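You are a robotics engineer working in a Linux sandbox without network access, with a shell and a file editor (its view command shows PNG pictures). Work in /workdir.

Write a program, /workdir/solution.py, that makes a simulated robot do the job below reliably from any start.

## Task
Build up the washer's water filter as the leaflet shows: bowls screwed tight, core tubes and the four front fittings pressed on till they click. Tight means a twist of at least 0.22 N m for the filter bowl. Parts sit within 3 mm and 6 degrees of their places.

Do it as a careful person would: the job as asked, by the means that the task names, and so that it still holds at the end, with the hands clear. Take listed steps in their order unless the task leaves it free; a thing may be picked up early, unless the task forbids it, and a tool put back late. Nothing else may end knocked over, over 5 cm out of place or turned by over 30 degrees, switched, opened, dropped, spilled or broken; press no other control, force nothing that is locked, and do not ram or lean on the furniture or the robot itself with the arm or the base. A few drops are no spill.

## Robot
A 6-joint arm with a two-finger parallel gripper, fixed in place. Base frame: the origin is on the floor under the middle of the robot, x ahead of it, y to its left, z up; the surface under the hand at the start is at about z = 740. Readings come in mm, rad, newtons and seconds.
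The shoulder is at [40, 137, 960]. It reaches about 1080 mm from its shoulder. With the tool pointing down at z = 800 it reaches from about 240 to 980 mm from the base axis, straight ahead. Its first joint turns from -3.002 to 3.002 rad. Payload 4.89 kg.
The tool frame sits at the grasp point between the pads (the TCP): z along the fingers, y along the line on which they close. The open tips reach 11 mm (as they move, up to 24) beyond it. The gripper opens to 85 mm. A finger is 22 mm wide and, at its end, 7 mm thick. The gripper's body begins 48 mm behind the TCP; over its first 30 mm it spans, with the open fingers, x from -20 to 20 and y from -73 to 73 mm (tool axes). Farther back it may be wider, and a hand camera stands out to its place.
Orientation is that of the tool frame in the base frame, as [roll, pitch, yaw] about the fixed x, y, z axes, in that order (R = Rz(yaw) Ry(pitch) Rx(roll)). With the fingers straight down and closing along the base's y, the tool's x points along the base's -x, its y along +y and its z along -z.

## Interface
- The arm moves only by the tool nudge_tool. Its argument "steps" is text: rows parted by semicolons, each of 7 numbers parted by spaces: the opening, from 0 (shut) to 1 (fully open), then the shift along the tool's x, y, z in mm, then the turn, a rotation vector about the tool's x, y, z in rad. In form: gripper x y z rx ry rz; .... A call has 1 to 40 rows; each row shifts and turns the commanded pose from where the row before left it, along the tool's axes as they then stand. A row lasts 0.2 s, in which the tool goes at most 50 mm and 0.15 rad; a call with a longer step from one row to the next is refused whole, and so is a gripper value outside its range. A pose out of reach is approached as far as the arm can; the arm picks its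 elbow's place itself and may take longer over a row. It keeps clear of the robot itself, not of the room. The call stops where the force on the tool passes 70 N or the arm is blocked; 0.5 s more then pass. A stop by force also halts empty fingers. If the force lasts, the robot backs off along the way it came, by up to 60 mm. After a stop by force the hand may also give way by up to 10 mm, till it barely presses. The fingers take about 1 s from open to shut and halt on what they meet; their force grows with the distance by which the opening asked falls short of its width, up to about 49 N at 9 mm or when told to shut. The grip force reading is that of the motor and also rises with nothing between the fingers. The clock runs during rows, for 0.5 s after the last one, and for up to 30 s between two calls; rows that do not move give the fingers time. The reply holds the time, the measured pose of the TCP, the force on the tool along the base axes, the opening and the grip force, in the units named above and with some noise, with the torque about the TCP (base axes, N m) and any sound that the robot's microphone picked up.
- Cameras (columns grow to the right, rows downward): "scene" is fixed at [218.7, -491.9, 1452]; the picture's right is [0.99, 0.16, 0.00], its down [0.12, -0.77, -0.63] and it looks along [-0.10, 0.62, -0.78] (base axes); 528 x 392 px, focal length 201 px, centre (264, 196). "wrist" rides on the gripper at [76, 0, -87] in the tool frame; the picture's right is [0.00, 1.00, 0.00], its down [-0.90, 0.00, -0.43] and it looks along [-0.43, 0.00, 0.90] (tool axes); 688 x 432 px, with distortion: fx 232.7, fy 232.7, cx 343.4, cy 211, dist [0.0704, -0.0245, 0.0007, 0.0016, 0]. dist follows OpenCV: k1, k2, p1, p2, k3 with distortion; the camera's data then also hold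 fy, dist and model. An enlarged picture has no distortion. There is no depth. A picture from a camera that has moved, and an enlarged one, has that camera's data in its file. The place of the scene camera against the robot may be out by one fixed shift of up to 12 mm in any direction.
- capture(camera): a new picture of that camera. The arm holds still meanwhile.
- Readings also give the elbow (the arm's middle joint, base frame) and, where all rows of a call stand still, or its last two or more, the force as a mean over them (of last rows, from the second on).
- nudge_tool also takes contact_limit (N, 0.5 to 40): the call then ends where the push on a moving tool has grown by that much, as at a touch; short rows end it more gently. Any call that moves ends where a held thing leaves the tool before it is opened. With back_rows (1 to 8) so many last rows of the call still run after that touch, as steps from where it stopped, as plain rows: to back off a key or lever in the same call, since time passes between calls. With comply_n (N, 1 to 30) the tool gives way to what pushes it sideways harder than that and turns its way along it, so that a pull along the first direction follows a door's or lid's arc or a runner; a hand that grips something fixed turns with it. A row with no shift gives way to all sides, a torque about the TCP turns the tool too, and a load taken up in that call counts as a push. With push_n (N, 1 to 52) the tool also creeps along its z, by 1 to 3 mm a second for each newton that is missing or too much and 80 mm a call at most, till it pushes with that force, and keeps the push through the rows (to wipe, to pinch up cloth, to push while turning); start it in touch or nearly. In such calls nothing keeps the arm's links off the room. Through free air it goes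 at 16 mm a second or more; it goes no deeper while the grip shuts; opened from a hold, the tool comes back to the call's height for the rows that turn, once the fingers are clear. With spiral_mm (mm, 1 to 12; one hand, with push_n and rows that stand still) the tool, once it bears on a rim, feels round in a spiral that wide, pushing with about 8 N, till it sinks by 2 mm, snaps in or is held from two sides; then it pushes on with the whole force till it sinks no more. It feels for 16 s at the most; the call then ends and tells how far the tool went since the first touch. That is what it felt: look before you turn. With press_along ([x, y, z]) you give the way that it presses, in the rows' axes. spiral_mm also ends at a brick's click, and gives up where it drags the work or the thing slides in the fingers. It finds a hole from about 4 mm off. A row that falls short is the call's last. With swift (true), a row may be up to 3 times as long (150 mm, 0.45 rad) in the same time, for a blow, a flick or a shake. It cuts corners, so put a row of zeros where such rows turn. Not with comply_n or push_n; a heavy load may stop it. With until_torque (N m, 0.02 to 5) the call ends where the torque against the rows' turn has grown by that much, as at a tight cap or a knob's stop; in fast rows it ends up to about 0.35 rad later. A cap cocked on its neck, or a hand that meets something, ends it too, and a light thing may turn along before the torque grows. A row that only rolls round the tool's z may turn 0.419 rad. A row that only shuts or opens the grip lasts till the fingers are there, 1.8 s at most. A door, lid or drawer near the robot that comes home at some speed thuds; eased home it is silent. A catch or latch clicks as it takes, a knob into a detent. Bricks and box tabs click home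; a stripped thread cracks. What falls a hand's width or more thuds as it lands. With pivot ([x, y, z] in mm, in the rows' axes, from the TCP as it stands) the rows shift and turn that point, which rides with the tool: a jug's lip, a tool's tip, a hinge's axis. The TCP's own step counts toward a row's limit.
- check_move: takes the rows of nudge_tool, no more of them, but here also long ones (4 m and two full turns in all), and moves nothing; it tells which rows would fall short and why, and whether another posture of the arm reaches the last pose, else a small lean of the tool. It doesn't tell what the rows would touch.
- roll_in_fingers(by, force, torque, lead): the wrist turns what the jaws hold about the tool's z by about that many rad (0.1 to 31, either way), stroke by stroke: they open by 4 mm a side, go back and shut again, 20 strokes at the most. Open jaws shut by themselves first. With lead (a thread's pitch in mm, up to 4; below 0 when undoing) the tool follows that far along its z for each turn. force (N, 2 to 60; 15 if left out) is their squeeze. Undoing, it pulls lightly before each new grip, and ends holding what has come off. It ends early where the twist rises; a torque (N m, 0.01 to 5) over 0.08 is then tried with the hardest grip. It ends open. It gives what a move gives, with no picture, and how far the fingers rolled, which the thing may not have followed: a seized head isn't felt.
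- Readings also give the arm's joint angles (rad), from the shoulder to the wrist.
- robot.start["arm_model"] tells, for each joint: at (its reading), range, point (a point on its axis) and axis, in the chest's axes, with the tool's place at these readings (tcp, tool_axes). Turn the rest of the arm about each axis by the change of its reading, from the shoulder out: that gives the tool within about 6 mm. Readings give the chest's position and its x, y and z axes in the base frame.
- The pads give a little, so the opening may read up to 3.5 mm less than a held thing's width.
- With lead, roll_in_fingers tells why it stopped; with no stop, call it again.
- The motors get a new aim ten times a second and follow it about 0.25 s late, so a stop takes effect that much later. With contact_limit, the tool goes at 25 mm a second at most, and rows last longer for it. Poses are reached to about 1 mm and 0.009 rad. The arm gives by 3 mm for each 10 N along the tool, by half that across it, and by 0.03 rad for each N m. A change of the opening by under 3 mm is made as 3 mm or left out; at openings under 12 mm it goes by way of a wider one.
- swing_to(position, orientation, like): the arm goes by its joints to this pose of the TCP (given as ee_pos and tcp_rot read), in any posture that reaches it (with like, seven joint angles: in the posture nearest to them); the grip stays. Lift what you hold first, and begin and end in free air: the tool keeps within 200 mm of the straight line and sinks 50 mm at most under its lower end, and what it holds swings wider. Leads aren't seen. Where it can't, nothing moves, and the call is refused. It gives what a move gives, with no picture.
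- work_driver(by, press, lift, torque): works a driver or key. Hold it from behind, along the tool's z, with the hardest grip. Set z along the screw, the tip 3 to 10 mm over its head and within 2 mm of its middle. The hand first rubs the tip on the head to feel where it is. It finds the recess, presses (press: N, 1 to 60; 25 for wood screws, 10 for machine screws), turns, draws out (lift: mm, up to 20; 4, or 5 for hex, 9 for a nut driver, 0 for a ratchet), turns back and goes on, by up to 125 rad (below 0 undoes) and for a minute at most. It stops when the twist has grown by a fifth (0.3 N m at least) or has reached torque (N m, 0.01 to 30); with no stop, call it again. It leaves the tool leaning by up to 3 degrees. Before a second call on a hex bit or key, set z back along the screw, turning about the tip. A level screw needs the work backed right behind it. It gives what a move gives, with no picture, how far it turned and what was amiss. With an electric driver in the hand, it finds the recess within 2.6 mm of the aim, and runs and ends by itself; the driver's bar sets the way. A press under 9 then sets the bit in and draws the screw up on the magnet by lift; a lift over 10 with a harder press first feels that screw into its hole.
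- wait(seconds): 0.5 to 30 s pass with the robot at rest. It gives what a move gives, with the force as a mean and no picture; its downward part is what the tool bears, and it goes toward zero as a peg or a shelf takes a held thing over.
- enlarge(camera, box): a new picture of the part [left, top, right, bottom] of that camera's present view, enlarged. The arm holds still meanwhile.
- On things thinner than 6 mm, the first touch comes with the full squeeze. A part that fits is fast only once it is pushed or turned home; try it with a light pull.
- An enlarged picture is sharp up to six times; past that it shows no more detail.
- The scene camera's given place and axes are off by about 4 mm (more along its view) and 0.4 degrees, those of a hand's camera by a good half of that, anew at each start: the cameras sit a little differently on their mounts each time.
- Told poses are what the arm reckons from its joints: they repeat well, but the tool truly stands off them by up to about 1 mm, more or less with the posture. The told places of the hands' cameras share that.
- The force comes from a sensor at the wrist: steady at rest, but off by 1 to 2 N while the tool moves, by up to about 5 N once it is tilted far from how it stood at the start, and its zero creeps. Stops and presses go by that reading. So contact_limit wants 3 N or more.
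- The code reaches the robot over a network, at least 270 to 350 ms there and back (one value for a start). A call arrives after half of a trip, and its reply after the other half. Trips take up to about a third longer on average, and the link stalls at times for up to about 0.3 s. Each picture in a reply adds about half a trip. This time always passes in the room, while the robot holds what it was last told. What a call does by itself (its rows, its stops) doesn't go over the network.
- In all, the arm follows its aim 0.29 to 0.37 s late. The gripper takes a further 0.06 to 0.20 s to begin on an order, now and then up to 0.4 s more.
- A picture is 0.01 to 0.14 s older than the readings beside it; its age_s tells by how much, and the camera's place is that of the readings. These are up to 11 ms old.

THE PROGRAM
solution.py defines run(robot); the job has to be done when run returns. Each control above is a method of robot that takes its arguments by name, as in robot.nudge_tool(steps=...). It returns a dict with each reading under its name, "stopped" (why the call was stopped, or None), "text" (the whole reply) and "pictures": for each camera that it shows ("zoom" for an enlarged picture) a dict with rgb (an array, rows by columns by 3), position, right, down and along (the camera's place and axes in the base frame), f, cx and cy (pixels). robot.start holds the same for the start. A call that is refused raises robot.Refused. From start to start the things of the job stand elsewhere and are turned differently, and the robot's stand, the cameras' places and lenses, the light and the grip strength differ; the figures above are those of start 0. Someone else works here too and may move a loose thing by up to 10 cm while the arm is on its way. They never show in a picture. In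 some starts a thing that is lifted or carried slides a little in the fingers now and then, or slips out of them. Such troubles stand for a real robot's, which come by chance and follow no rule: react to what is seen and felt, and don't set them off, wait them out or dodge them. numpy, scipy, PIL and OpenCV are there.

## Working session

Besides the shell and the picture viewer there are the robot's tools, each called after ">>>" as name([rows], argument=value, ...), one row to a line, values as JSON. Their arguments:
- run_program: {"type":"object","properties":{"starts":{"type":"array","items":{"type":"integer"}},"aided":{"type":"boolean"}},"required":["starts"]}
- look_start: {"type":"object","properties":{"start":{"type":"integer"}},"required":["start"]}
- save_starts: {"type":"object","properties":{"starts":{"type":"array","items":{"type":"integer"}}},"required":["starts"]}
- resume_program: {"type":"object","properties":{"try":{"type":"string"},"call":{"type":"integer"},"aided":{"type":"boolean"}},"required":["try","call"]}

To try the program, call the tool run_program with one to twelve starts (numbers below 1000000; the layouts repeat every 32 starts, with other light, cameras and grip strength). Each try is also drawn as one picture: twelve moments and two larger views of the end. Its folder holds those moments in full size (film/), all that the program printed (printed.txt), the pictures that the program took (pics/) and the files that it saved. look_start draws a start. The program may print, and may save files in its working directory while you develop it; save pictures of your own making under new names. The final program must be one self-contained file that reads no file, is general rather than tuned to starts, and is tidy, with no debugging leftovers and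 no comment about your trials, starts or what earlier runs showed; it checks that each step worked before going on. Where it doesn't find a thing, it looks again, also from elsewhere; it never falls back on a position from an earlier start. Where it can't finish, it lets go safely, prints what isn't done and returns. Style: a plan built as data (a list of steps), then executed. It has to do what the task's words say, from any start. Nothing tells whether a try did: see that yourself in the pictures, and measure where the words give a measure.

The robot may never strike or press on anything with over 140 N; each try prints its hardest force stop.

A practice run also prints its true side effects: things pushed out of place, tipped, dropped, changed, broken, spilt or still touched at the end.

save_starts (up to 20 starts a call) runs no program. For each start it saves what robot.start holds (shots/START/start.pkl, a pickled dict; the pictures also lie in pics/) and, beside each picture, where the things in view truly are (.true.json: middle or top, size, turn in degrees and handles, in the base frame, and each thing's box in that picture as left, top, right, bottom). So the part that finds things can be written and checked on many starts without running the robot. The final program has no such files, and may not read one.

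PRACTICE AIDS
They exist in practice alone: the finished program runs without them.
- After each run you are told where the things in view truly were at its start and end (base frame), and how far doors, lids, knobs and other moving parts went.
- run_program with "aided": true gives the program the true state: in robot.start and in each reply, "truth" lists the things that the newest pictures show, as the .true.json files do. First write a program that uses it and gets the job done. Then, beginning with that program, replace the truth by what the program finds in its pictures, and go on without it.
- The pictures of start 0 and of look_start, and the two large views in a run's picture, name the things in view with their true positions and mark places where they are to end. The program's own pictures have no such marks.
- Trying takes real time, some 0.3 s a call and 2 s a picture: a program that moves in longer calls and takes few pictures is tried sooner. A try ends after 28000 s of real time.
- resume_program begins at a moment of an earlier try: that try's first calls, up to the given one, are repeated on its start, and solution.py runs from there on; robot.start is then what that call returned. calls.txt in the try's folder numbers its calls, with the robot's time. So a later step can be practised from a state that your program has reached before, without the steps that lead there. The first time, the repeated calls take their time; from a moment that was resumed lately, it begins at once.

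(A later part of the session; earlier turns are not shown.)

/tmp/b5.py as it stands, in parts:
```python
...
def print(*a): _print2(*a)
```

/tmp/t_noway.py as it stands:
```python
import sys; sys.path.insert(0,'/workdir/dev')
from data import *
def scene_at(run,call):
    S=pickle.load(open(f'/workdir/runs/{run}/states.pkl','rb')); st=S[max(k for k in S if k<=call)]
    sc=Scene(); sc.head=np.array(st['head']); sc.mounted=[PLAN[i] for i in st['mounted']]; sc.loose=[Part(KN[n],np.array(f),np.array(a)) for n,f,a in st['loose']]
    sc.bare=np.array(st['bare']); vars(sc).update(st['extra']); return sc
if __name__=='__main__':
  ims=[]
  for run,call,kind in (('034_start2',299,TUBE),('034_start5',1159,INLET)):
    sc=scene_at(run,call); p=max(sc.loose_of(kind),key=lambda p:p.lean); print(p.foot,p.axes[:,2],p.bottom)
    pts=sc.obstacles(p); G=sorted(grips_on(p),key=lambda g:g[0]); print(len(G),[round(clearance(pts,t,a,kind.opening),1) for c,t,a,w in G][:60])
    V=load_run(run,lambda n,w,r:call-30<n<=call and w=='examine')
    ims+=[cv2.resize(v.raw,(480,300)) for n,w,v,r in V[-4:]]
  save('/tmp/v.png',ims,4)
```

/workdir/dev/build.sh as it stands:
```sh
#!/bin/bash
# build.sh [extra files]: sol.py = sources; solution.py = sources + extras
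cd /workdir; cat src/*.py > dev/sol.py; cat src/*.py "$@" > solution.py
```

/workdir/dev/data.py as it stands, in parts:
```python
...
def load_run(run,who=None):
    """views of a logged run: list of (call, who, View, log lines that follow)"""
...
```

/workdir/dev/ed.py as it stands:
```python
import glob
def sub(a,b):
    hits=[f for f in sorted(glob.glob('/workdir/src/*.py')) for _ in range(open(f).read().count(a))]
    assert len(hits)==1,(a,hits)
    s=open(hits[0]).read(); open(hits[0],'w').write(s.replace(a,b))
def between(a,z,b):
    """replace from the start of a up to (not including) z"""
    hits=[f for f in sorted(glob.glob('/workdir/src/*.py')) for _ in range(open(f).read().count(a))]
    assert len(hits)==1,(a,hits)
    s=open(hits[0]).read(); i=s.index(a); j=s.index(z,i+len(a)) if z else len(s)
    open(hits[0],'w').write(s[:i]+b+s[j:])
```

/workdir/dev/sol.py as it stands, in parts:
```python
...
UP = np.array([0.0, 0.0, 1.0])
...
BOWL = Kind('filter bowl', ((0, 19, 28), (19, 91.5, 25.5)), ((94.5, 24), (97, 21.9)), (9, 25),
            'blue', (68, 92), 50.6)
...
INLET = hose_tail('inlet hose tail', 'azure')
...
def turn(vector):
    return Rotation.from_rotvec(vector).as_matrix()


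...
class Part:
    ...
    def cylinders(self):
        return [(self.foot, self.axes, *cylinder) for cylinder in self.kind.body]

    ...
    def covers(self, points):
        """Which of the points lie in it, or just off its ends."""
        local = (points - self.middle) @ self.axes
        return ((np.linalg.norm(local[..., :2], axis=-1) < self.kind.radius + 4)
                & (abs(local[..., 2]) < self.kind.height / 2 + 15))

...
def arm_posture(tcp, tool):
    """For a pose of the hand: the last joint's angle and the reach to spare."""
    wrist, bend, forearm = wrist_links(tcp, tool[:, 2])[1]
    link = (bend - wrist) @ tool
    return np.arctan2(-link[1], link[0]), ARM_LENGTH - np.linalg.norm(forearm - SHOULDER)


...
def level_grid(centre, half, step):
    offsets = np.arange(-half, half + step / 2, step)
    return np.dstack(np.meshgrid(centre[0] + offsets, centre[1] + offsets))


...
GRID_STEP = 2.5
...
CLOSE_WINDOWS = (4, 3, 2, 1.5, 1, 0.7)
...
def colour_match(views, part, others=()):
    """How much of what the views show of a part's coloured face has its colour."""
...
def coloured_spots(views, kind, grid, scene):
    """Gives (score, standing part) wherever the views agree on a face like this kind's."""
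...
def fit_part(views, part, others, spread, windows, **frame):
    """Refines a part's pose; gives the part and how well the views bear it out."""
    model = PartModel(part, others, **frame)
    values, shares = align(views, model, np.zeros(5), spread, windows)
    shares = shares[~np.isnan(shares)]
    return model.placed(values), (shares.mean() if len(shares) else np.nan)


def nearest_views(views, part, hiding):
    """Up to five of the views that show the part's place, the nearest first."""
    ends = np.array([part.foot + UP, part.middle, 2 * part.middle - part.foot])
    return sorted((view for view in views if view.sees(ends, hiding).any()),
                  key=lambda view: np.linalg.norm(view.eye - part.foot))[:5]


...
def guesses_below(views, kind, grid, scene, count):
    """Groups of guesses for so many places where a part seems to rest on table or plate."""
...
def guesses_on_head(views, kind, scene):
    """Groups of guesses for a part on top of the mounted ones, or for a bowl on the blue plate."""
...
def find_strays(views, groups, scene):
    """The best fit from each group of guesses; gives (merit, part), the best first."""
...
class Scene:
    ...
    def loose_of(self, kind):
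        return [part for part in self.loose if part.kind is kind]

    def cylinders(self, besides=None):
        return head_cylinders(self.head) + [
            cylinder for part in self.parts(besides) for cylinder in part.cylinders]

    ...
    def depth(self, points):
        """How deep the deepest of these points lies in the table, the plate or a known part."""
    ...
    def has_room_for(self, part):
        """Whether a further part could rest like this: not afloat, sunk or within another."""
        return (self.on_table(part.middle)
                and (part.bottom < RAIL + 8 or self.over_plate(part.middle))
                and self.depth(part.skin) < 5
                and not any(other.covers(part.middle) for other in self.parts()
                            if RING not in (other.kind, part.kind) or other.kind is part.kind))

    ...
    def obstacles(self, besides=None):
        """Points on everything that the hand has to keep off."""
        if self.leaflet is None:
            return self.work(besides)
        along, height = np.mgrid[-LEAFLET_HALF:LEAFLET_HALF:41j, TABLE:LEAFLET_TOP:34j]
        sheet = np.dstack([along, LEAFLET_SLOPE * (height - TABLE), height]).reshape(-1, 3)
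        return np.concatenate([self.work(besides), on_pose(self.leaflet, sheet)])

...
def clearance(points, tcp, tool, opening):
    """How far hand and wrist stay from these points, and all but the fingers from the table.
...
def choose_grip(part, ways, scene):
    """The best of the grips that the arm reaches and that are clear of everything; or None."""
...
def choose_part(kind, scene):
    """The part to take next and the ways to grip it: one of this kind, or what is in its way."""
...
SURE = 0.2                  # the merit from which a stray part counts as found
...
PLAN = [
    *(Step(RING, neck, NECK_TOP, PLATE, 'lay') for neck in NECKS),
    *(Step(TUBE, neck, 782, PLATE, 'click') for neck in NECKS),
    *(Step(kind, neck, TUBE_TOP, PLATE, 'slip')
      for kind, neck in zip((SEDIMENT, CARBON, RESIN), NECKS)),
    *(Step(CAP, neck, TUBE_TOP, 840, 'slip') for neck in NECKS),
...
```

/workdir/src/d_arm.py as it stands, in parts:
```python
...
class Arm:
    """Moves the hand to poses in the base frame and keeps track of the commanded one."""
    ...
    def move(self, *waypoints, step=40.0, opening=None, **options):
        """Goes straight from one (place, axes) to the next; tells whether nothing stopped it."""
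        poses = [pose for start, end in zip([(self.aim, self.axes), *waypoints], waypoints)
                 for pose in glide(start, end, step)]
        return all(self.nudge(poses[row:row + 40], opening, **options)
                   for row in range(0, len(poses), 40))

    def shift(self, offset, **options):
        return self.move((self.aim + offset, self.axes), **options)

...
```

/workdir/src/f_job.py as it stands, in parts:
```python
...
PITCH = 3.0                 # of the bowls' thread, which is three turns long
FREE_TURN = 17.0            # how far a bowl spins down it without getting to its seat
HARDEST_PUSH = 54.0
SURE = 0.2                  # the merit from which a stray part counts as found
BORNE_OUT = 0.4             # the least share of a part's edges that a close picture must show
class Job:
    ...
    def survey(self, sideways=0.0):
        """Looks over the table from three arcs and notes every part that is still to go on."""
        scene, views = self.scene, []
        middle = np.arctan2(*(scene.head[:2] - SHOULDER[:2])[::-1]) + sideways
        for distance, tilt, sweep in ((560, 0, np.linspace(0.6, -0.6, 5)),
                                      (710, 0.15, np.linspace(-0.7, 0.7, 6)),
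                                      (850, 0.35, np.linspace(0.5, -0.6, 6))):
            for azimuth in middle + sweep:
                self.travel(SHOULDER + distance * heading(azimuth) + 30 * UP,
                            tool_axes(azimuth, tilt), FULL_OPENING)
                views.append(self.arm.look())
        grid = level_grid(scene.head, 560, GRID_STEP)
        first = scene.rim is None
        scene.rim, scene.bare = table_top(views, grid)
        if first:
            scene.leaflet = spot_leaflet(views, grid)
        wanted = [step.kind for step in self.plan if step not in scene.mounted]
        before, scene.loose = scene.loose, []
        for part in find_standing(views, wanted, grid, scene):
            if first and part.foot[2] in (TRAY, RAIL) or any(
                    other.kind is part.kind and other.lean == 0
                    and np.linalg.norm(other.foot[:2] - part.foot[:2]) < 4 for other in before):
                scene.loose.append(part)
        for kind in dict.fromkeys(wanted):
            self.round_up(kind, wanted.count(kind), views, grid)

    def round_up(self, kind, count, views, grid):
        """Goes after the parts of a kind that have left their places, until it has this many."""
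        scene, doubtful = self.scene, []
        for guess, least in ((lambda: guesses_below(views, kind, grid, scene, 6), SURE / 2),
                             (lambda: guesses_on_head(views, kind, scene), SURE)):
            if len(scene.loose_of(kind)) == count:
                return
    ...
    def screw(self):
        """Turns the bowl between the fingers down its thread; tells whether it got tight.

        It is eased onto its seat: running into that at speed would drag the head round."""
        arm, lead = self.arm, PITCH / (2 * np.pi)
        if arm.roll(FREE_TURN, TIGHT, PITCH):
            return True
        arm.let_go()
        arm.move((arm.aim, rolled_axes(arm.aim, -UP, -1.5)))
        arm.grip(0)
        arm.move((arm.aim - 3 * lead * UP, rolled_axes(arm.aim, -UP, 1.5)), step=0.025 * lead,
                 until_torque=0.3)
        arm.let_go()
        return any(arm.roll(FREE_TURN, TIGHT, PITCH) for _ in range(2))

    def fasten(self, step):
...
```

```bash
cd /workdir; dev/build.sh; sed -n '880,897p' runs/038_start7/log.txt | cut -c1-130; cat > /tmp/t_old.py <<'EOF'
import sys; sys.path.insert(0,'/tmp')
from t_noway import *
run='038_start7'
old=scene_at(run,480).loose_of(INLET)[0]; print('old',old.foot)
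A=load_run(run,lambda n,w,r:495<n<560 and w in('survey','examine')); print([(n,w) for n,w,v,r in A])
V=[v for n,w,v,r in A if w=='survey'][:17]; E=[v for n,w,v,r in A if w=='examine'][:4]
sc=scene_at(run,560); print([(p.kind.name,p.middle) for p in sc.loose])
print('room',sc.has_room_for(old),'depth',sc.depth(old.skin),[o.covers(old.middle) for o in sc.loose])
for name,W in (('survey',V),('examine',E)):
    near=nearest_views(W,old,sc.cylinders()); p,sh=fit_part(near,old,sc.cylinders(),(3,3,3,.1,.1),(5,*CLOSE_WINDOWS)); print(name,len(near),p.foot,np.degrees(p.lean),sh,colour_match(near,p,sc.cylinders()),sc.has_room_for(p))
    print([(m,p.foot,p.lean) for m,p in find_strays(W,[[old]],sc)])
EOF
python /tmp/t_old.py
```

```text
#557 1212s travel<survey<recover [905.4, 83.5, 989.8] F [0.1, 0.3, 0.3] o 85.3 
#558 look survey
#559 1215s travel<survey<recover [903.4, -103.1, 990.1] F [0.3, -0.5, 0.0] o 85.3 
#560 look survey
     found 3 of 5 [('shut-off', 888.0, 215.0, 745.0), ('outlet h', 987.0, 117.0, 745.0), ('pressure', 863.0, -21.0, 740.0)]
     strays filter bowl [(0.34, 780.0, 168.0, 774.0, 94), (0.09, 515.0, 243.0, 792.0, 103), (0.05, 573.0, 242.0, 822.0, 6), (0.04,
#561 1249s travel<examine<round_up [785.7, 247.6, 912.8] F [-0.1, -1.2, 1.2] o 85.3 
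#562 look examine
#563 1253s travel<examine<round_up [710.8, 209.4, 913.8] F [0.1, 0.1, 1.3] o 85.3 
#564 look examine
#565 1257s travel<examine<round_up [715.1, 119.2, 913.2] F [-0.2, 0.1, 0.7] o 85.3 
#566 look examine
#567 1260s travel<examine<round_up [793.4, 89.2, 913.4] F [-0.4, -0.3, 1.1] o 84.8 
#568 look examine
     strays filter bowl [(0.45, 780.0, 168.0, 774.0, 95), (0.44, 780.0, 168.0, 774.0, 95), (0.04, 772.0, 196.0, 801.0, 3), (0.04, 
     strays inlet hose tail [(0.0, 402.0, 492.0, 761.0, 17), (0.0, 851.0, 30.0, 762.0, 1), (0.0, 337.0, 557.0, 763.0, 15), (0.0, 8
     strays seal ring [] 
     grasp filter bowl grips_on w 51 part lean 95 tilt 43 hand lean 52 roll 0.8 room 15.0
old [820.73 148.33 745.  ]
[(527, 'survey'), (529, 'survey'), (531, 'survey'), (533, 'survey'), (535, 'survey'), (537, 'survey'), (539, 'survey'), (541, 'survey'), (543, 'survey'), (546, 'survey'), (548, 'survey'), (550, 'survey'), (552, 'survey'), (554, 'survey'), (556, 'survey'), (558, 'survey')]
[('shut-off wheel', array([888.08, 215.45, 759.5 ])), ('outlet hose tail', array([987.25, 116.67, 767.15])), ('pressure gauge', array([862.61, -20.96, 756.  ]))]
room True depth -5.0 [np.False_, np.False_, np.False_]
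survey 5 [821.43 148.3  745.5 ] 0.12600781173563755 0.6653398808236937 0.07052956 True
[(np.float64(0.11997020950882174), array([821.44, 148.29, 745.59]), np.float64(0.0030418600720617324))]Traceback (most recent call last):
  File "/tmp/t_old.py", line 10, in <module>
    near=nearest_views(W,old,sc.cylinders()); p,sh=fit_part(near,old,sc.cylinders(),(3,3,3,.1,.1),(5,*CLOSE_WINDOWS)); print(name,len(near),p.foot,np.degrees(p.lean),sh,colour_match(near,p,sc.cylinders()),sc.has_room_for(p))
                                                                                                                                                                         ~~~~~~~~~~~~^^^^^^^^^^^^^^^^^^^^^^^
  File "/workdir/dev/sol.py", line 622, in colour_match
    pixels = np.concatenate([view.sample(view.project(points))[view.sees(points, others)]
                             for view in views])
ValueError: need at least one array to concatenate
```

```bash
cd /workdir; sed -i 's/495<n<560/495<n<570/; s/scene_at(run,560)/scene_at(run,569)/' /tmp/t_old.py; cat >> /tmp/t_old.py <<'EOF'
grid=level_grid(sc.head,560,GRID_STEP)
print([ (round(float(s),2),p.foot) for s,p in coloured_spots(V,INLET,grid,sc)[:5]])
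sc.loose.append(old); b=sc.loose_of(BOWL)[0]
g=choose_grip(b,grips_on,sc); print(g and (g.tcp,g.rests,clearance(sc.obstacles(b),g.tcp,g.tool,g.opening)))
p,w=choose_part(BOWL,sc); print(p.kind.name,w.__name__)
EOF
python /tmp/t_old.py 2>&1 | tail -10
```

```text
[(527, 'survey'), (529, 'survey'), (531, 'survey'), (533, 'survey'), (535, 'survey'), (537, 'survey'), (539, 'survey'), (541, 'survey'), (543, 'survey'), (546, 'survey'), (548, 'survey'), (550, 'survey'), (552, 'survey'), (554, 'survey'), (556, 'survey'), (558, 'survey'), (560, 'survey'), (562, 'examine'), (564, 'examine'), (566, 'examine'), (568, 'examine')]
[('shut-off wheel', array([888.08, 215.45, 759.5 ])), ('outlet hose tail', array([987.25, 116.67, 767.15])), ('pressure gauge', array([862.61, -20.96, 756.  ])), ('filter bowl', array([779.94, 167.75, 773.52]))]
room True depth 0.6182511519678648 [np.False_, np.False_, np.False_, np.False_]
survey 5 [820.99 148.42 745.46] 0.6294306371791385 0.7345729313396602 0.27671462 True
[(np.float64(0.28479443669508975), array([820.97, 148.43, 745.47]), np.float64(0.010697390036191542))]
examine 4 [821.32 148.33 745.17] 0.32096383408167334 0.7969691348889669 0.60835505 True
[(np.float64(0.49745009708857024), array([821.33, 148.33, 745.17]), np.float64(0.005230327720436215))]
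[]
(array([780.43, 165.9 , 786.93]), 2, np.float64(5.5065413579314155))
filter bowl grips_on
```

```bash
cd /workdir/dev; python - <<'EOF'
from ed import *
sub('''            self.round_up(kind, wanted.count(kind), views, grid)

    def round_up(self, kind, count, views, grid):
        """Goes after the parts of a kind that have left their places, until it has this many."""
        scene, doubtful = self.scene, []
        for guess, least in ((lambda: guesses_below(views, kind, grid, scene, 6), SURE / 2),
                             (lambda: guesses_on_head(views, kind, scene), SURE)):
''','''            self.round_up(kind, wanted.count(kind), before, views, grid)

    def round_up(self, kind, count, before, views, grid):
        """Goes after the parts of a kind that are hidden or astray, until it has this many."""
        scene, doubtful = self.scene, []
        noted = [[part] for part in before if part.kind is kind]
        for guess, least in ((lambda: noted + guesses_below(views, kind, grid, scene, 6), SURE / 2),
                             (lambda: guesses_on_head(views, kind, scene), SURE)):
''')
EOF
cd ..; cat dev/h_inject.py; cat /tmp/p.py; awk 'length>100{print FILENAME": "FNR}' src/*.py
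```

```text
# ---- practice only: drops chosen parts once, on the way to their places
_bring=Job.bring; _D={}
def bring(s,step):
    arm,sc=s.arm,s.scene
    if not _D:
        _D['rng']=rng=np.random.default_rng(int(sc.head[0]*1000)+SEED); _D['todo']={int(rng.choice(g)) for g in GROUPS}; _log('     drops',sorted(_D['todo']))
    i=PLAN.index(step); rng=_D['rng']
    if i in _D['todo']:
        _D['todo'].remove(i); goal=sc.in_place(step).foot
        spot=arm.tcp+rng.uniform(.15,1.0)*(goal-arm.tcp); way=unit((goal-arm.tcp)*[1,1,0])
        spot[2]=sc.tallest(arm.aim,goal)+40+arm.tcp[2]-arm.in_hand().foot[2]
        s.travel(spot-way*70,arm.axes); w=arm.held.kind.width; arm.held=None
        d=way*rng.uniform(10,30); arm.nudge([(arm.aim+k*d,arm.axes) for k in range(1,6)],w+14)
        raise Trouble('DROPPED')
    return _bring(s,step)
Job.bring=bring
SEED=5; GROUPS=[(12,13,14),(15,16,17,18)]
```

```bash
cd /workdir; dev/build.sh dev/h_log.py; python -c "import ast;ast.parse(open('solution.py').read())"
```

```text
(no output)
```

>>> run_program(starts=[26,16,14,28])

```text
start 26: the program ran to its end; ended at 1800 s after 811 calls; force stops 0; side effects: none; picture: runs/046_start26/film.png
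truly, at the start (base frame, mm): filter head middle [692.0, 364.0, 763.0], turned 51.0 degrees; seal ring middle [374.0, 587.0, 755.0], turned -45.0 degrees; sediment cartridge middle [651.0, 622.0, 780.0], turned -45.0 degrees; seal ring middle [435.0, 527.0, 755.0], turned -45.0 degrees; carbon cartridge middle [530.0, 742.0, 780.0], turned -45.0 degrees; cartridge cap middle [537.0, 629.0, 752.0], turned -45.0 degrees; seal ring middle [495.0, 467.0, 755.0], turned -45.0 degrees; resin cartridge middle [590.0, 682.0, 780.0], turned -45.0 degrees; cartridge cap middle [598.0, 569.0, 752.0], turned -45.0 degrees; core tube middle [428.0, 640.0, 784.0], turned -45.0 degrees; filter bowl middle [951.0, 301.0, 793.0], turned -45.0 degrees; core tube middle [488.0, 580.0, 784.0], turned -45.0 degrees; filter bowl middle [1011.0, 240.0, 793.0], turned -45.0 degrees; core tube middle [548.0, 520.0, 784.0], turned -45.0 degrees; filter bowl middle [1071.0, 180.0, 793.0], turned -45.0 degrees; inlet hose tail middle [820.0, 148.0, 767.0], turned -45.0 degrees
truly, at the end (base frame, mm): filter head middle [692.0, 364.0, 763.0], turned 51.0 degrees; seal ring middle [723.0, 447.0, 772.0], turned 48.0 degrees; sediment cartridge middle [617.0, 315.0, 805.0], turned 61.0 degrees; cartridge cap middle [723.0, 448.0, 847.0], turned 48.0 degrees; carbon cartridge middle [670.0, 381.0, 805.0], turned 107.0 degrees; cartridge cap middle [670.0, 381.0, 847.0], turned 54.0 degrees; resin cartridge middle [723.0, 447.0, 805.0], turned 54.0 degrees; cartridge cap middle [616.0, 315.0, 847.0], turned 60.0 degrees; filter bowl middle [616.0, 315.0, 822.0], turned 80.0 degrees; filter bowl middle [670.0, 382.0, 822.0], turned 91.0 degrees; filter bowl middle [723.0, 448.0, 822.0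], turned 89.0 degrees; inlet hose tail middle [662.0, 259.0, 796.0], turned 96.0 degrees; outlet hose tail middle [788.0, 415.0, 796.0], turned 96.0 degrees; pressure gauge middle [704.0, 311.0, 790.0], turned -97.0 degrees; shut-off wheel middle [746.0, 363.0, 789.0], turned 90.0 degrees; filter leaflet middle [903.0, 563.0, 873.0], turned -45.0 degrees
#210 core tube at +85 mm along the head: the core tube slipped from the fingers
#329 carbon cartridge at +0 mm along the head: the carbon cartridge slipped from the fingers
#811 the filter is built up

start 16: the program ran to its end; ended at 1518 s after 692 calls; force stops 0; side effects: none; picture: runs/046_start16/film.png
truly, at the start (base frame, mm): filter head middle [733.0, 177.0, 763.0], turned 34.0 degrees; seal ring middle [374.0, 445.0, 755.0], turned -45.0 degrees; sediment cartridge middle [651.0, 481.0, 780.0], turned -45.0 degrees; cartridge cap middle [477.0, 548.0, 752.0], turned -45.0 degrees; seal ring middle [435.0, 385.0, 755.0], turned -45.0 degrees; carbon cartridge middle [530.0, 601.0, 780.0], turned -45.0 degrees; cartridge cap middle [537.0, 488.0, 752.0], turned -45.0 degrees; seal ring middle [495.0, 325.0, 755.0], turned -45.0 degrees; resin cartridge middle [590.0, 541.0, 780.0], turned -45.0 degrees; cartridge cap middle [598.0, 428.0, 752.0], turned -45.0 degrees; core tube middle [428.0, 498.0, 784.0], turned -45.0 degrees; filter bowl middle [951.0, 159.0, 793.0], turned -45.0 degrees; core tube middle [488.0, 438.0, 784.0], turned -45.0 degrees; filter bowl middle [1011.0, 99.0, 793.0], turned -45.0 degrees; core tube middle [548.0, 378.0, 784.0], turned -45.0 degrees; filter bowl middle [1071.0, 39.0, 793.0], turned -45.0 degrees
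truly, at the end (base frame, mm): filter head middle [733.0, 178.0, 763.0], turned 34.0 degrees; seal ring middle [787.0, 248.0, 772.0], turned 30.0 degrees; sediment cartridge middle [648.0, 153.0, 805.0], turned 67.0 degrees; cartridge cap middle [788.0, 249.0, 847.0], turned 37.0 degrees; carbon cartridge middle [718.0, 201.0, 805.0], turned 37.0 degrees; cartridge cap middle [647.0, 153.0, 847.0], turned 44.0 degrees; seal ring middle [717.0, 201.0, 772.0], turned 36.0 degrees; resin cartridge middle [788.0, 249.0, 805.0], turned 43.0 degrees; cartridge cap middle [718.0, 201.0, 847.0], turned 49.0 degrees; filter bowl middle [647.0, 153.0, 822.0], turned 72.0 degrees; filter bowl middle [718.0, 201.0, 822.0], turned 77.0 degrees; filter bowl middle [788.0, 249.0, 822.0], turned 81.0 degrees; inlet hose tail middle [675.0, 86.0, 796.0], turned 91.0 degrees; outlet hose tail middle [840.0, 198.0, 796.0], turned 89.0 degrees; pressure gauge middle [729.0, 123.0, 790.0], turned 5.0 degrees; shut-off wheel middle [786.0, 161.0, 789.0], turned 85.0 degrees
#671 outlet hose tail at +100 mm along the head: not home yet
#692 the filter is built up

start 14: the program ran to its end; ended at 1828 s after 840 calls; force stops 0; side effects: none; picture: runs/046_start14/film.png
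truly, at the start (base frame, mm): filter head middle [594.0, 365.0, 763.0], turned 43.0 degrees; seal ring middle [304.0, 587.0, 755.0], turned -45.0 degrees; sediment cartridge middle [580.0, 622.0, 780.0], turned -45.0 degrees; cartridge cap middle [407.0, 689.0, 752.0], turned -45.0 degrees; seal ring middle [364.0, 527.0, 755.0], turned -45.0 degrees; carbon cartridge middle [460.0, 742.0, 780.0], turned -45.0 degrees; cartridge cap middle [467.0, 629.0, 752.0], turned -45.0 degrees; seal ring middle [424.0, 467.0, 755.0], turned -45.0 degrees; resin cartridge middle [520.0, 682.0, 780.0], turned -45.0 degrees; cartridge cap middle [527.0, 569.0, 752.0], turned -45.0 degrees; core tube middle [357.0, 640.0, 784.0], turned -45.0 degrees; filter bowl middle [880.0, 301.0, 793.0], turned -45.0 degrees; core tube middle [417.0, 580.0, 784.0], turned -45.0 degrees; filter bowl middle [940.0, 240.0, 793.0], turned -45.0 degrees; core tube middle [477.0, 520.0, 784.0], turned -45.0 degrees; filter bowl middle [1001.0, 180.0, 793.0], turned -45.0 degrees
truly, at the end (base frame, mm): filter head middle [593.0, 366.0, 763.0], turned 43.0 degrees; seal ring middle [636.0, 444.0, 772.0], turned -60.0 degrees; sediment cartridge middle [512.0, 328.0, 805.0], turned 46.0 degrees; cartridge cap middle [575.0, 387.0, 847.0], turned 34.0 degrees; seal ring middle [574.0, 386.0, 772.0], turned 47.0 degrees; carbon cartridge middle [575.0, 387.0, 805.0], turned 40.0 degrees; cartridge cap middle [512.0, 329.0, 847.0], turned 40.0 degrees; resin cartridge middle [636.0, 445.0, 805.0], turned 39.0 degrees; cartridge cap middle [637.0, 444.0, 847.0], turned 63.0 degrees; filter bowl middle [512.0, 329.0, 822.0], turned 75.0 degrees; filter bowl middle [574.0, 386.0, 822.0], turned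 72.0 degrees; filter bowl middle [637.0, 444.0, 822.0], turned 77.0 degrees; inlet hose tail middle [549.0, 266.0, 796.0], turned 88.0 degrees; outlet hose tail middle [696.0, 402.0, 796.0], turned 88.0 degrees; pressure gauge middle [598.0, 311.0, 790.0], turned -101.0 degrees; shut-off wheel middle [647.0, 357.0, 789.0], turned 81.0 degrees
#123 seal ring at +85 mm along the head: the seal ring slipped from the fingers
#276 core tube at +85 mm along the head: the core tube slipped from the fingers
#442 cartridge cap at -85 mm along the head: the cartridge cap is not where it was
#840 the filter is built up

start 28: the program ran to its end; ended at 1553 s after 696 calls; force stops 0; side effects: none; picture: runs/046_start28/film.png
truly, at the start (base frame, mm): filter head middle [724.0, 261.0, 763.0], turned 49.0 degrees; seal ring middle [410.0, 552.0, 755.0], turned -45.0 degrees; sediment cartridge middle [686.0, 587.0, 780.0], turned -45.0 degrees; cartridge cap middle [512.0, 654.0, 752.0], turned -45.0 degrees; seal ring middle [470.0, 492.0, 755.0], turned -45.0 degrees; carbon cartridge middle [565.0, 707.0, 780.0], turned -45.0 degrees; cartridge cap middle [573.0, 594.0, 752.0], turned -45.0 degrees; seal ring middle [530.0, 431.0, 755.0], turned -45.0 degrees; resin cartridge middle [626.0, 647.0, 780.0], turned -45.0 degrees; cartridge cap middle [633.0, 534.0, 752.0], turned -45.0 degrees; core tube middle [463.0, 605.0, 784.0], turned -45.0 degrees; filter bowl middle [986.0, 266.0, 793.0], turned -45.0 degrees; core tube middle [523.0, 545.0, 784.0], turned -45.0 degrees; filter bowl middle [1046.0, 205.0, 793.0], turned -45.0 degrees; core tube middle [583.0, 485.0, 784.0], turned -45.0 degrees; filter bowl middle [1107.0, 145.0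, 793.0], turned -45.0 degrees
truly, at the end (base frame, mm): filter head middle [723.0, 261.0, 763.0], turned 49.0 degrees; seal ring middle [757.0, 343.0, 772.0], turned 45.0 degrees; sediment cartridge middle [646.0, 216.0, 805.0], turned 51.0 degrees; cartridge cap middle [758.0, 343.0, 847.0], turned 46.0 degrees; seal ring middle [701.0, 279.0, 772.0], turned 52.0 degrees; carbon cartridge middle [702.0, 280.0, 805.0], turned 45.0 degrees; cartridge cap middle [702.0, 280.0, 847.0], turned 52.0 degrees; resin cartridge middle [758.0, 344.0, 805.0], turned 52.0 degrees; cartridge cap middle [646.0, 217.0, 847.0], turned 58.0 degrees; filter bowl middle [646.0, 216.0, 822.0], turned 80.0 degrees; filter bowl middle [702.0, 280.0, 822.0], turned 81.0 degrees; filter bowl middle [758.0, 343.0, 822.0], turned 82.0 degrees; inlet hose tail middle [689.0, 158.0, 796.0], turned 94.0 degrees; outlet hose tail middle [821.0, 308.0, 796.0], turned 97.0 degrees; pressure gauge middle [733.0, 207.0, 790.0], turned -15.0 degrees; shut-off wheel middle [778.0, 258.0, 789.0], turned 88.0 degrees
#696 the filter is built up
```

```bash
cd /workdir; for r in runs/046_*; do echo $r; grep "<screw\| screw<" $r/log.txt | grep "rolled\|stopped" | sed -E 's/^(#[0-9]+) .* o [0-9.]+ /\1 /; s/the commanded pose is now the measured one//; s/stopped: the twist at the wrist rose to the torque asked for/TIGHT/; s/the torque grew by the amount asked/seat/' | tr '\n' ' '; echo; done
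```

```text
runs/046_start14
#604 fingers rolled: 17.0 | strokes: 6 #609 stopped in row 40: seat;  #611 fingers rolled: 0.0 | strokes: 2 | TIGHT #650 fingers rolled: 17.0 | strokes: 6 #655 stopped in row 39: seat;  #657 fingers rolled: 0.0 | strokes: 2 | TIGHT #697 fingers rolled: 17.0 | strokes: 6 #702 stopped in row 40: seat;  #704 fingers rolled: 0.0 | strokes: 2 | TIGHT 
runs/046_start16
#416 fingers rolled: 17.0 | strokes: 6 #421 stopped in row 40: seat;  #423 fingers rolled: 0.0 | strokes: 2 | TIGHT #462 fingers rolled: 17.0 | strokes: 6 #467 stopped in row 40: seat;  #469 fingers rolled: 0.0 | strokes: 2 | TIGHT #508 fingers rolled: 17.0 | strokes: 6 #513 stopped in row 40: seat;  #515 fingers rolled: 0.0 | strokes: 2 | TIGHT 
runs/046_start26
#554 fingers rolled: 17.0 | strokes: 6 #559 stopped in row 40: seat;  #561 fingers rolled: 0.0 | strokes: 2 | TIGHT #600 fingers rolled: 17.0 | strokes: 6 #605 stopped in row 40: seat;  #607 fingers rolled: 0.0 | strokes: 2 | TIGHT #647 fingers rolled: 17.0 | strokes: 6 #652 stopped in row 40: seat;  #654 fingers rolled: 0.0 | strokes: 2 | TIGHT 
runs/046_start28
#432 fingers rolled: 17.0 | strokes: 6 #438 stopped in row 3: seat;  #440 fingers rolled: 0.0 | strokes: 2 | TIGHT #478 fingers rolled: 17.0 | strokes: 6 #483 stopped in row 40: seat;  #485 fingers rolled: 0.0 | strokes: 2 | TIGHT #525 fingers rolled: 17.0 | strokes: 6 #530 stopped in row 40: seat;  #532 fingers rolled: 0.0 | strokes: 2 | TIGHT 
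```

View /workdir/runs/046_start26/film.png

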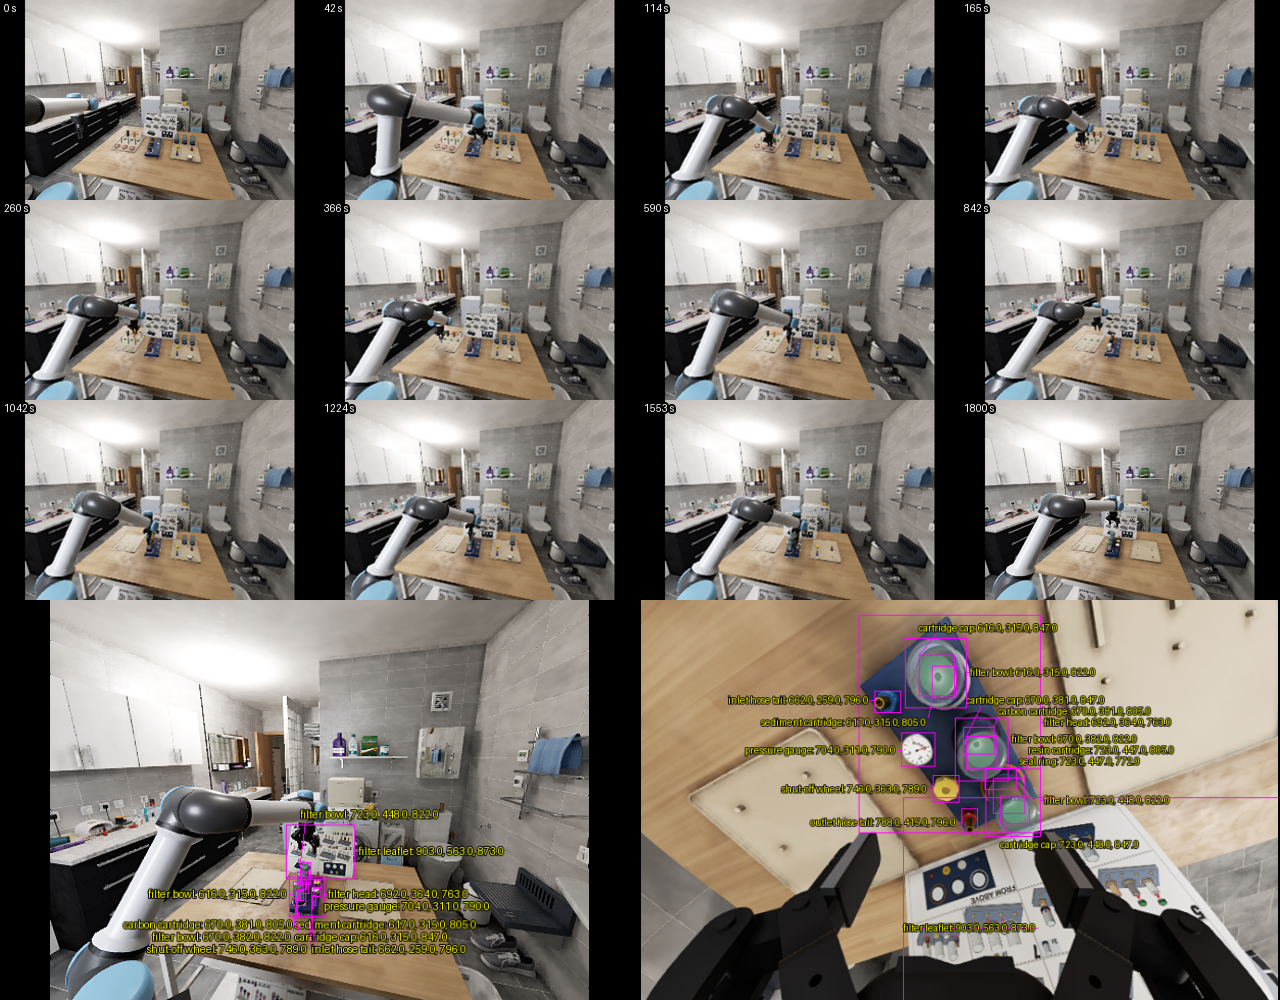

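```bash
cd /workdir/dev; python - <<'EOF'
from ed import *
sub('''                 until_torque=0.3)
        arm.let_go()
''','''                 until_torque=0.3)
        arm.move((arm.aim, arm.axes @ turn(NIP * UP)))
        arm.let_go()
''')
sub('''FREE_TURN = 17.0            # how far a bowl spins down it without getting to its seat
''','''FREE_TURN = 17.0            # how far a bowl spins down it without getting to its seat
NIP = 0.08                  # how far it is turned on once it sits there
''')
EOF
cd ..; cat > /tmp/b7.py <<'EOF'
def test(job):
    arm=job.arm; step=[s for s in PLAN if s.kind is BOWL][1]
    job.scene.mounted.append(step)
    lg=Arm.let_go
    def let_go(s): print('before opening',s.reading['wrist_torque'],round(arm_posture(s.tcp,s.tool)[0],3)); lg(s)
    Arm.let_go=let_go
    print(str(job.screw()))
    arm.shift(40*UP,step=8)
_print2=_print
def print(*a): _print2(*a)
EOF
python dev/resume.py 038_start26 619 /tmp/b7.py
```

```text
(no output)
```

>>> resume_program(try="038_start26", call=619)

```text
start 26: the program ran to its end; ended at 1409 s after 10 calls; force stops 0; side effects: none; picture: runs/047_start26/film.png
truly, at the start (base frame, mm): filter head middle [692.0, 364.0, 763.0], turned 51.0 degrees; seal ring middle [374.0, 587.0, 755.0], turned -45.0 degrees; sediment cartridge middle [651.0, 622.0, 780.0], turned -45.0 degrees; seal ring middle [435.0, 527.0, 755.0], turned -45.0 degrees; carbon cartridge middle [530.0, 742.0, 780.0], turned -45.0 degrees; cartridge cap middle [537.0, 629.0, 752.0], turned -45.0 degrees; seal ring middle [495.0, 467.0, 755.0], turned -45.0 degrees; resin cartridge middle [590.0, 682.0, 780.0], turned -45.0 degrees; cartridge cap middle [598.0, 569.0, 752.0], turned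 -45.0 degrees; core tube middle [428.0, 640.0, 784.0], turned -45.0 degrees; filter bowl middle [951.0, 301.0, 793.0], turned -45.0 degrees; core tube middle [488.0, 580.0, 784.0], turned -45.0 degrees; filter bowl middle [1011.0, 240.0, 793.0], turned -45.0 degrees; core tube middle [548.0, 520.0, 784.0], turned -45.0 degrees; filter bowl middle [1071.0, 180.0, 793.0], turned -45.0 degrees; inlet hose tail middle [820.0, 148.0, 767.0], turned -45.0 degrees
truly, at the end (base frame, mm): filter head middle [692.0, 365.0, 763.0], turned 51.0 degrees; seal ring middle [724.0, 448.0, 772.0], turned 45.0 degrees; sediment cartridge middle [616.0, 316.0, 805.0], turned 55.0 degrees; cartridge cap middle [724.0, 448.0, 847.0], turned 48.0 degrees; seal ring middle [670.0, 381.0, 772.0], turned 55.0 degrees; carbon cartridge middle [670.0, 382.0, 805.0], turned 48.0 degrees; cartridge cap middle [670.0, 382.0, 847.0], turned 54.0 degrees; seal ring middle [616.0, 316.0, 772.0], turned 57.0 degrees; resin cartridge middle [723.0, 449.0, 805.0], turned 54.0 degrees; cartridge cap middle [617.0, 316.0, 847.0], turned 60.0 degrees; filter bowl middle [617.0, 316.0, 822.0], turned 79.0 degrees; filter bowl middle [670.0, 382.0, 822.0], turned 90.0 degrees; filter bowl middle [1071.0, 180.0, 793.0], turned -45.0 degrees; inlet hose tail middle [820.0, 148.0, 767.0], turned -45.0 degrees; outlet hose tail middle [986.0, 117.0, 767.0], turned -45.0 degrees; pressure gauge middle [878.0, 46.0, 761.0], turned 115.0 degrees
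before opening [0.16, -0.05, 0.02] 2.35
before opening [-0.64, -0.08, 0.62] 0.454
True
```

```bash
cd /workdir; sed -i 's/^NIP = 0.08                  #/NIP = 0.1                   #/' src/f_job.py; dev/build.sh; cp solution.py /tmp/final_048.py; wc -l solution.py; awk 'length>100' solution.py; grep -n "open(\|pickle\|truth\|_log\|import " solution.py; python -m pyflakes solution.py 2>&1 | head; python -c "import solution; print(len(solution.PLAN))"; grep -n -A17 "def screw" solution.py; grep -n "^NIP" solution.py; ls runs | sed 's/.*start//' | sort -n | uniq | tr '\n' ' '
```

```text
1810 solution.py
5:import re
6:from dataclasses import dataclass, field
7:from functools import cached_property
8:from itertools import product
10:import cv2
11:import numpy as np
12:from scipy.ndimage import gaussian_filter, maximum_filter
13:from scipy.spatial import ConvexHull
14:from scipy.spatial.transform import Rotation
python3.13: No module named pyflakes
19
1647:    def screw(self):
1648-        """Turns the bowl between the fingers down its thread; tells whether it got tight.
1649-
1650-        It is eased onto its seat: running into that at speed would drag the head round."""
1651-        arm, lead = self.arm, PITCH / (2 * np.pi)
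1652-        if arm.roll(FREE_TURN, TIGHT, PITCH):
1653-            return True
1654-        arm.let_go()
1655-        arm.move((arm.aim, rolled_axes(arm.aim, -UP, -1.5)))
1656-        arm.grip(0)
1657-        arm.move((arm.aim - 3 * lead * UP, rolled_axes(arm.aim, -UP, 1.5)), step=0.025 * lead,
1658-                 until_torque=0.3)
1659-        arm.move((arm.aim, arm.axes @ turn(NIP * UP)))
1660-        arm.let_go()
1661-        return any(arm.roll(FREE_TURN, TIGHT, PITCH) for _ in range(2))
1662-
1663-    def fasten(self, step):
1664-        """Fastens the held part and leaves it; tells whether the fastening was felt to take."""
1300:NIP = 0.1                   # how far it is turned on once it sits there
0 1 2 3 4 5 6 7 8 9 10 11 12 13 14 15 16 17 18 19 20 21 22 23 24 26 28 30 1000 1001 1002 1003 1004 1005 1006 1007 1008 1009 1010 1011 
```

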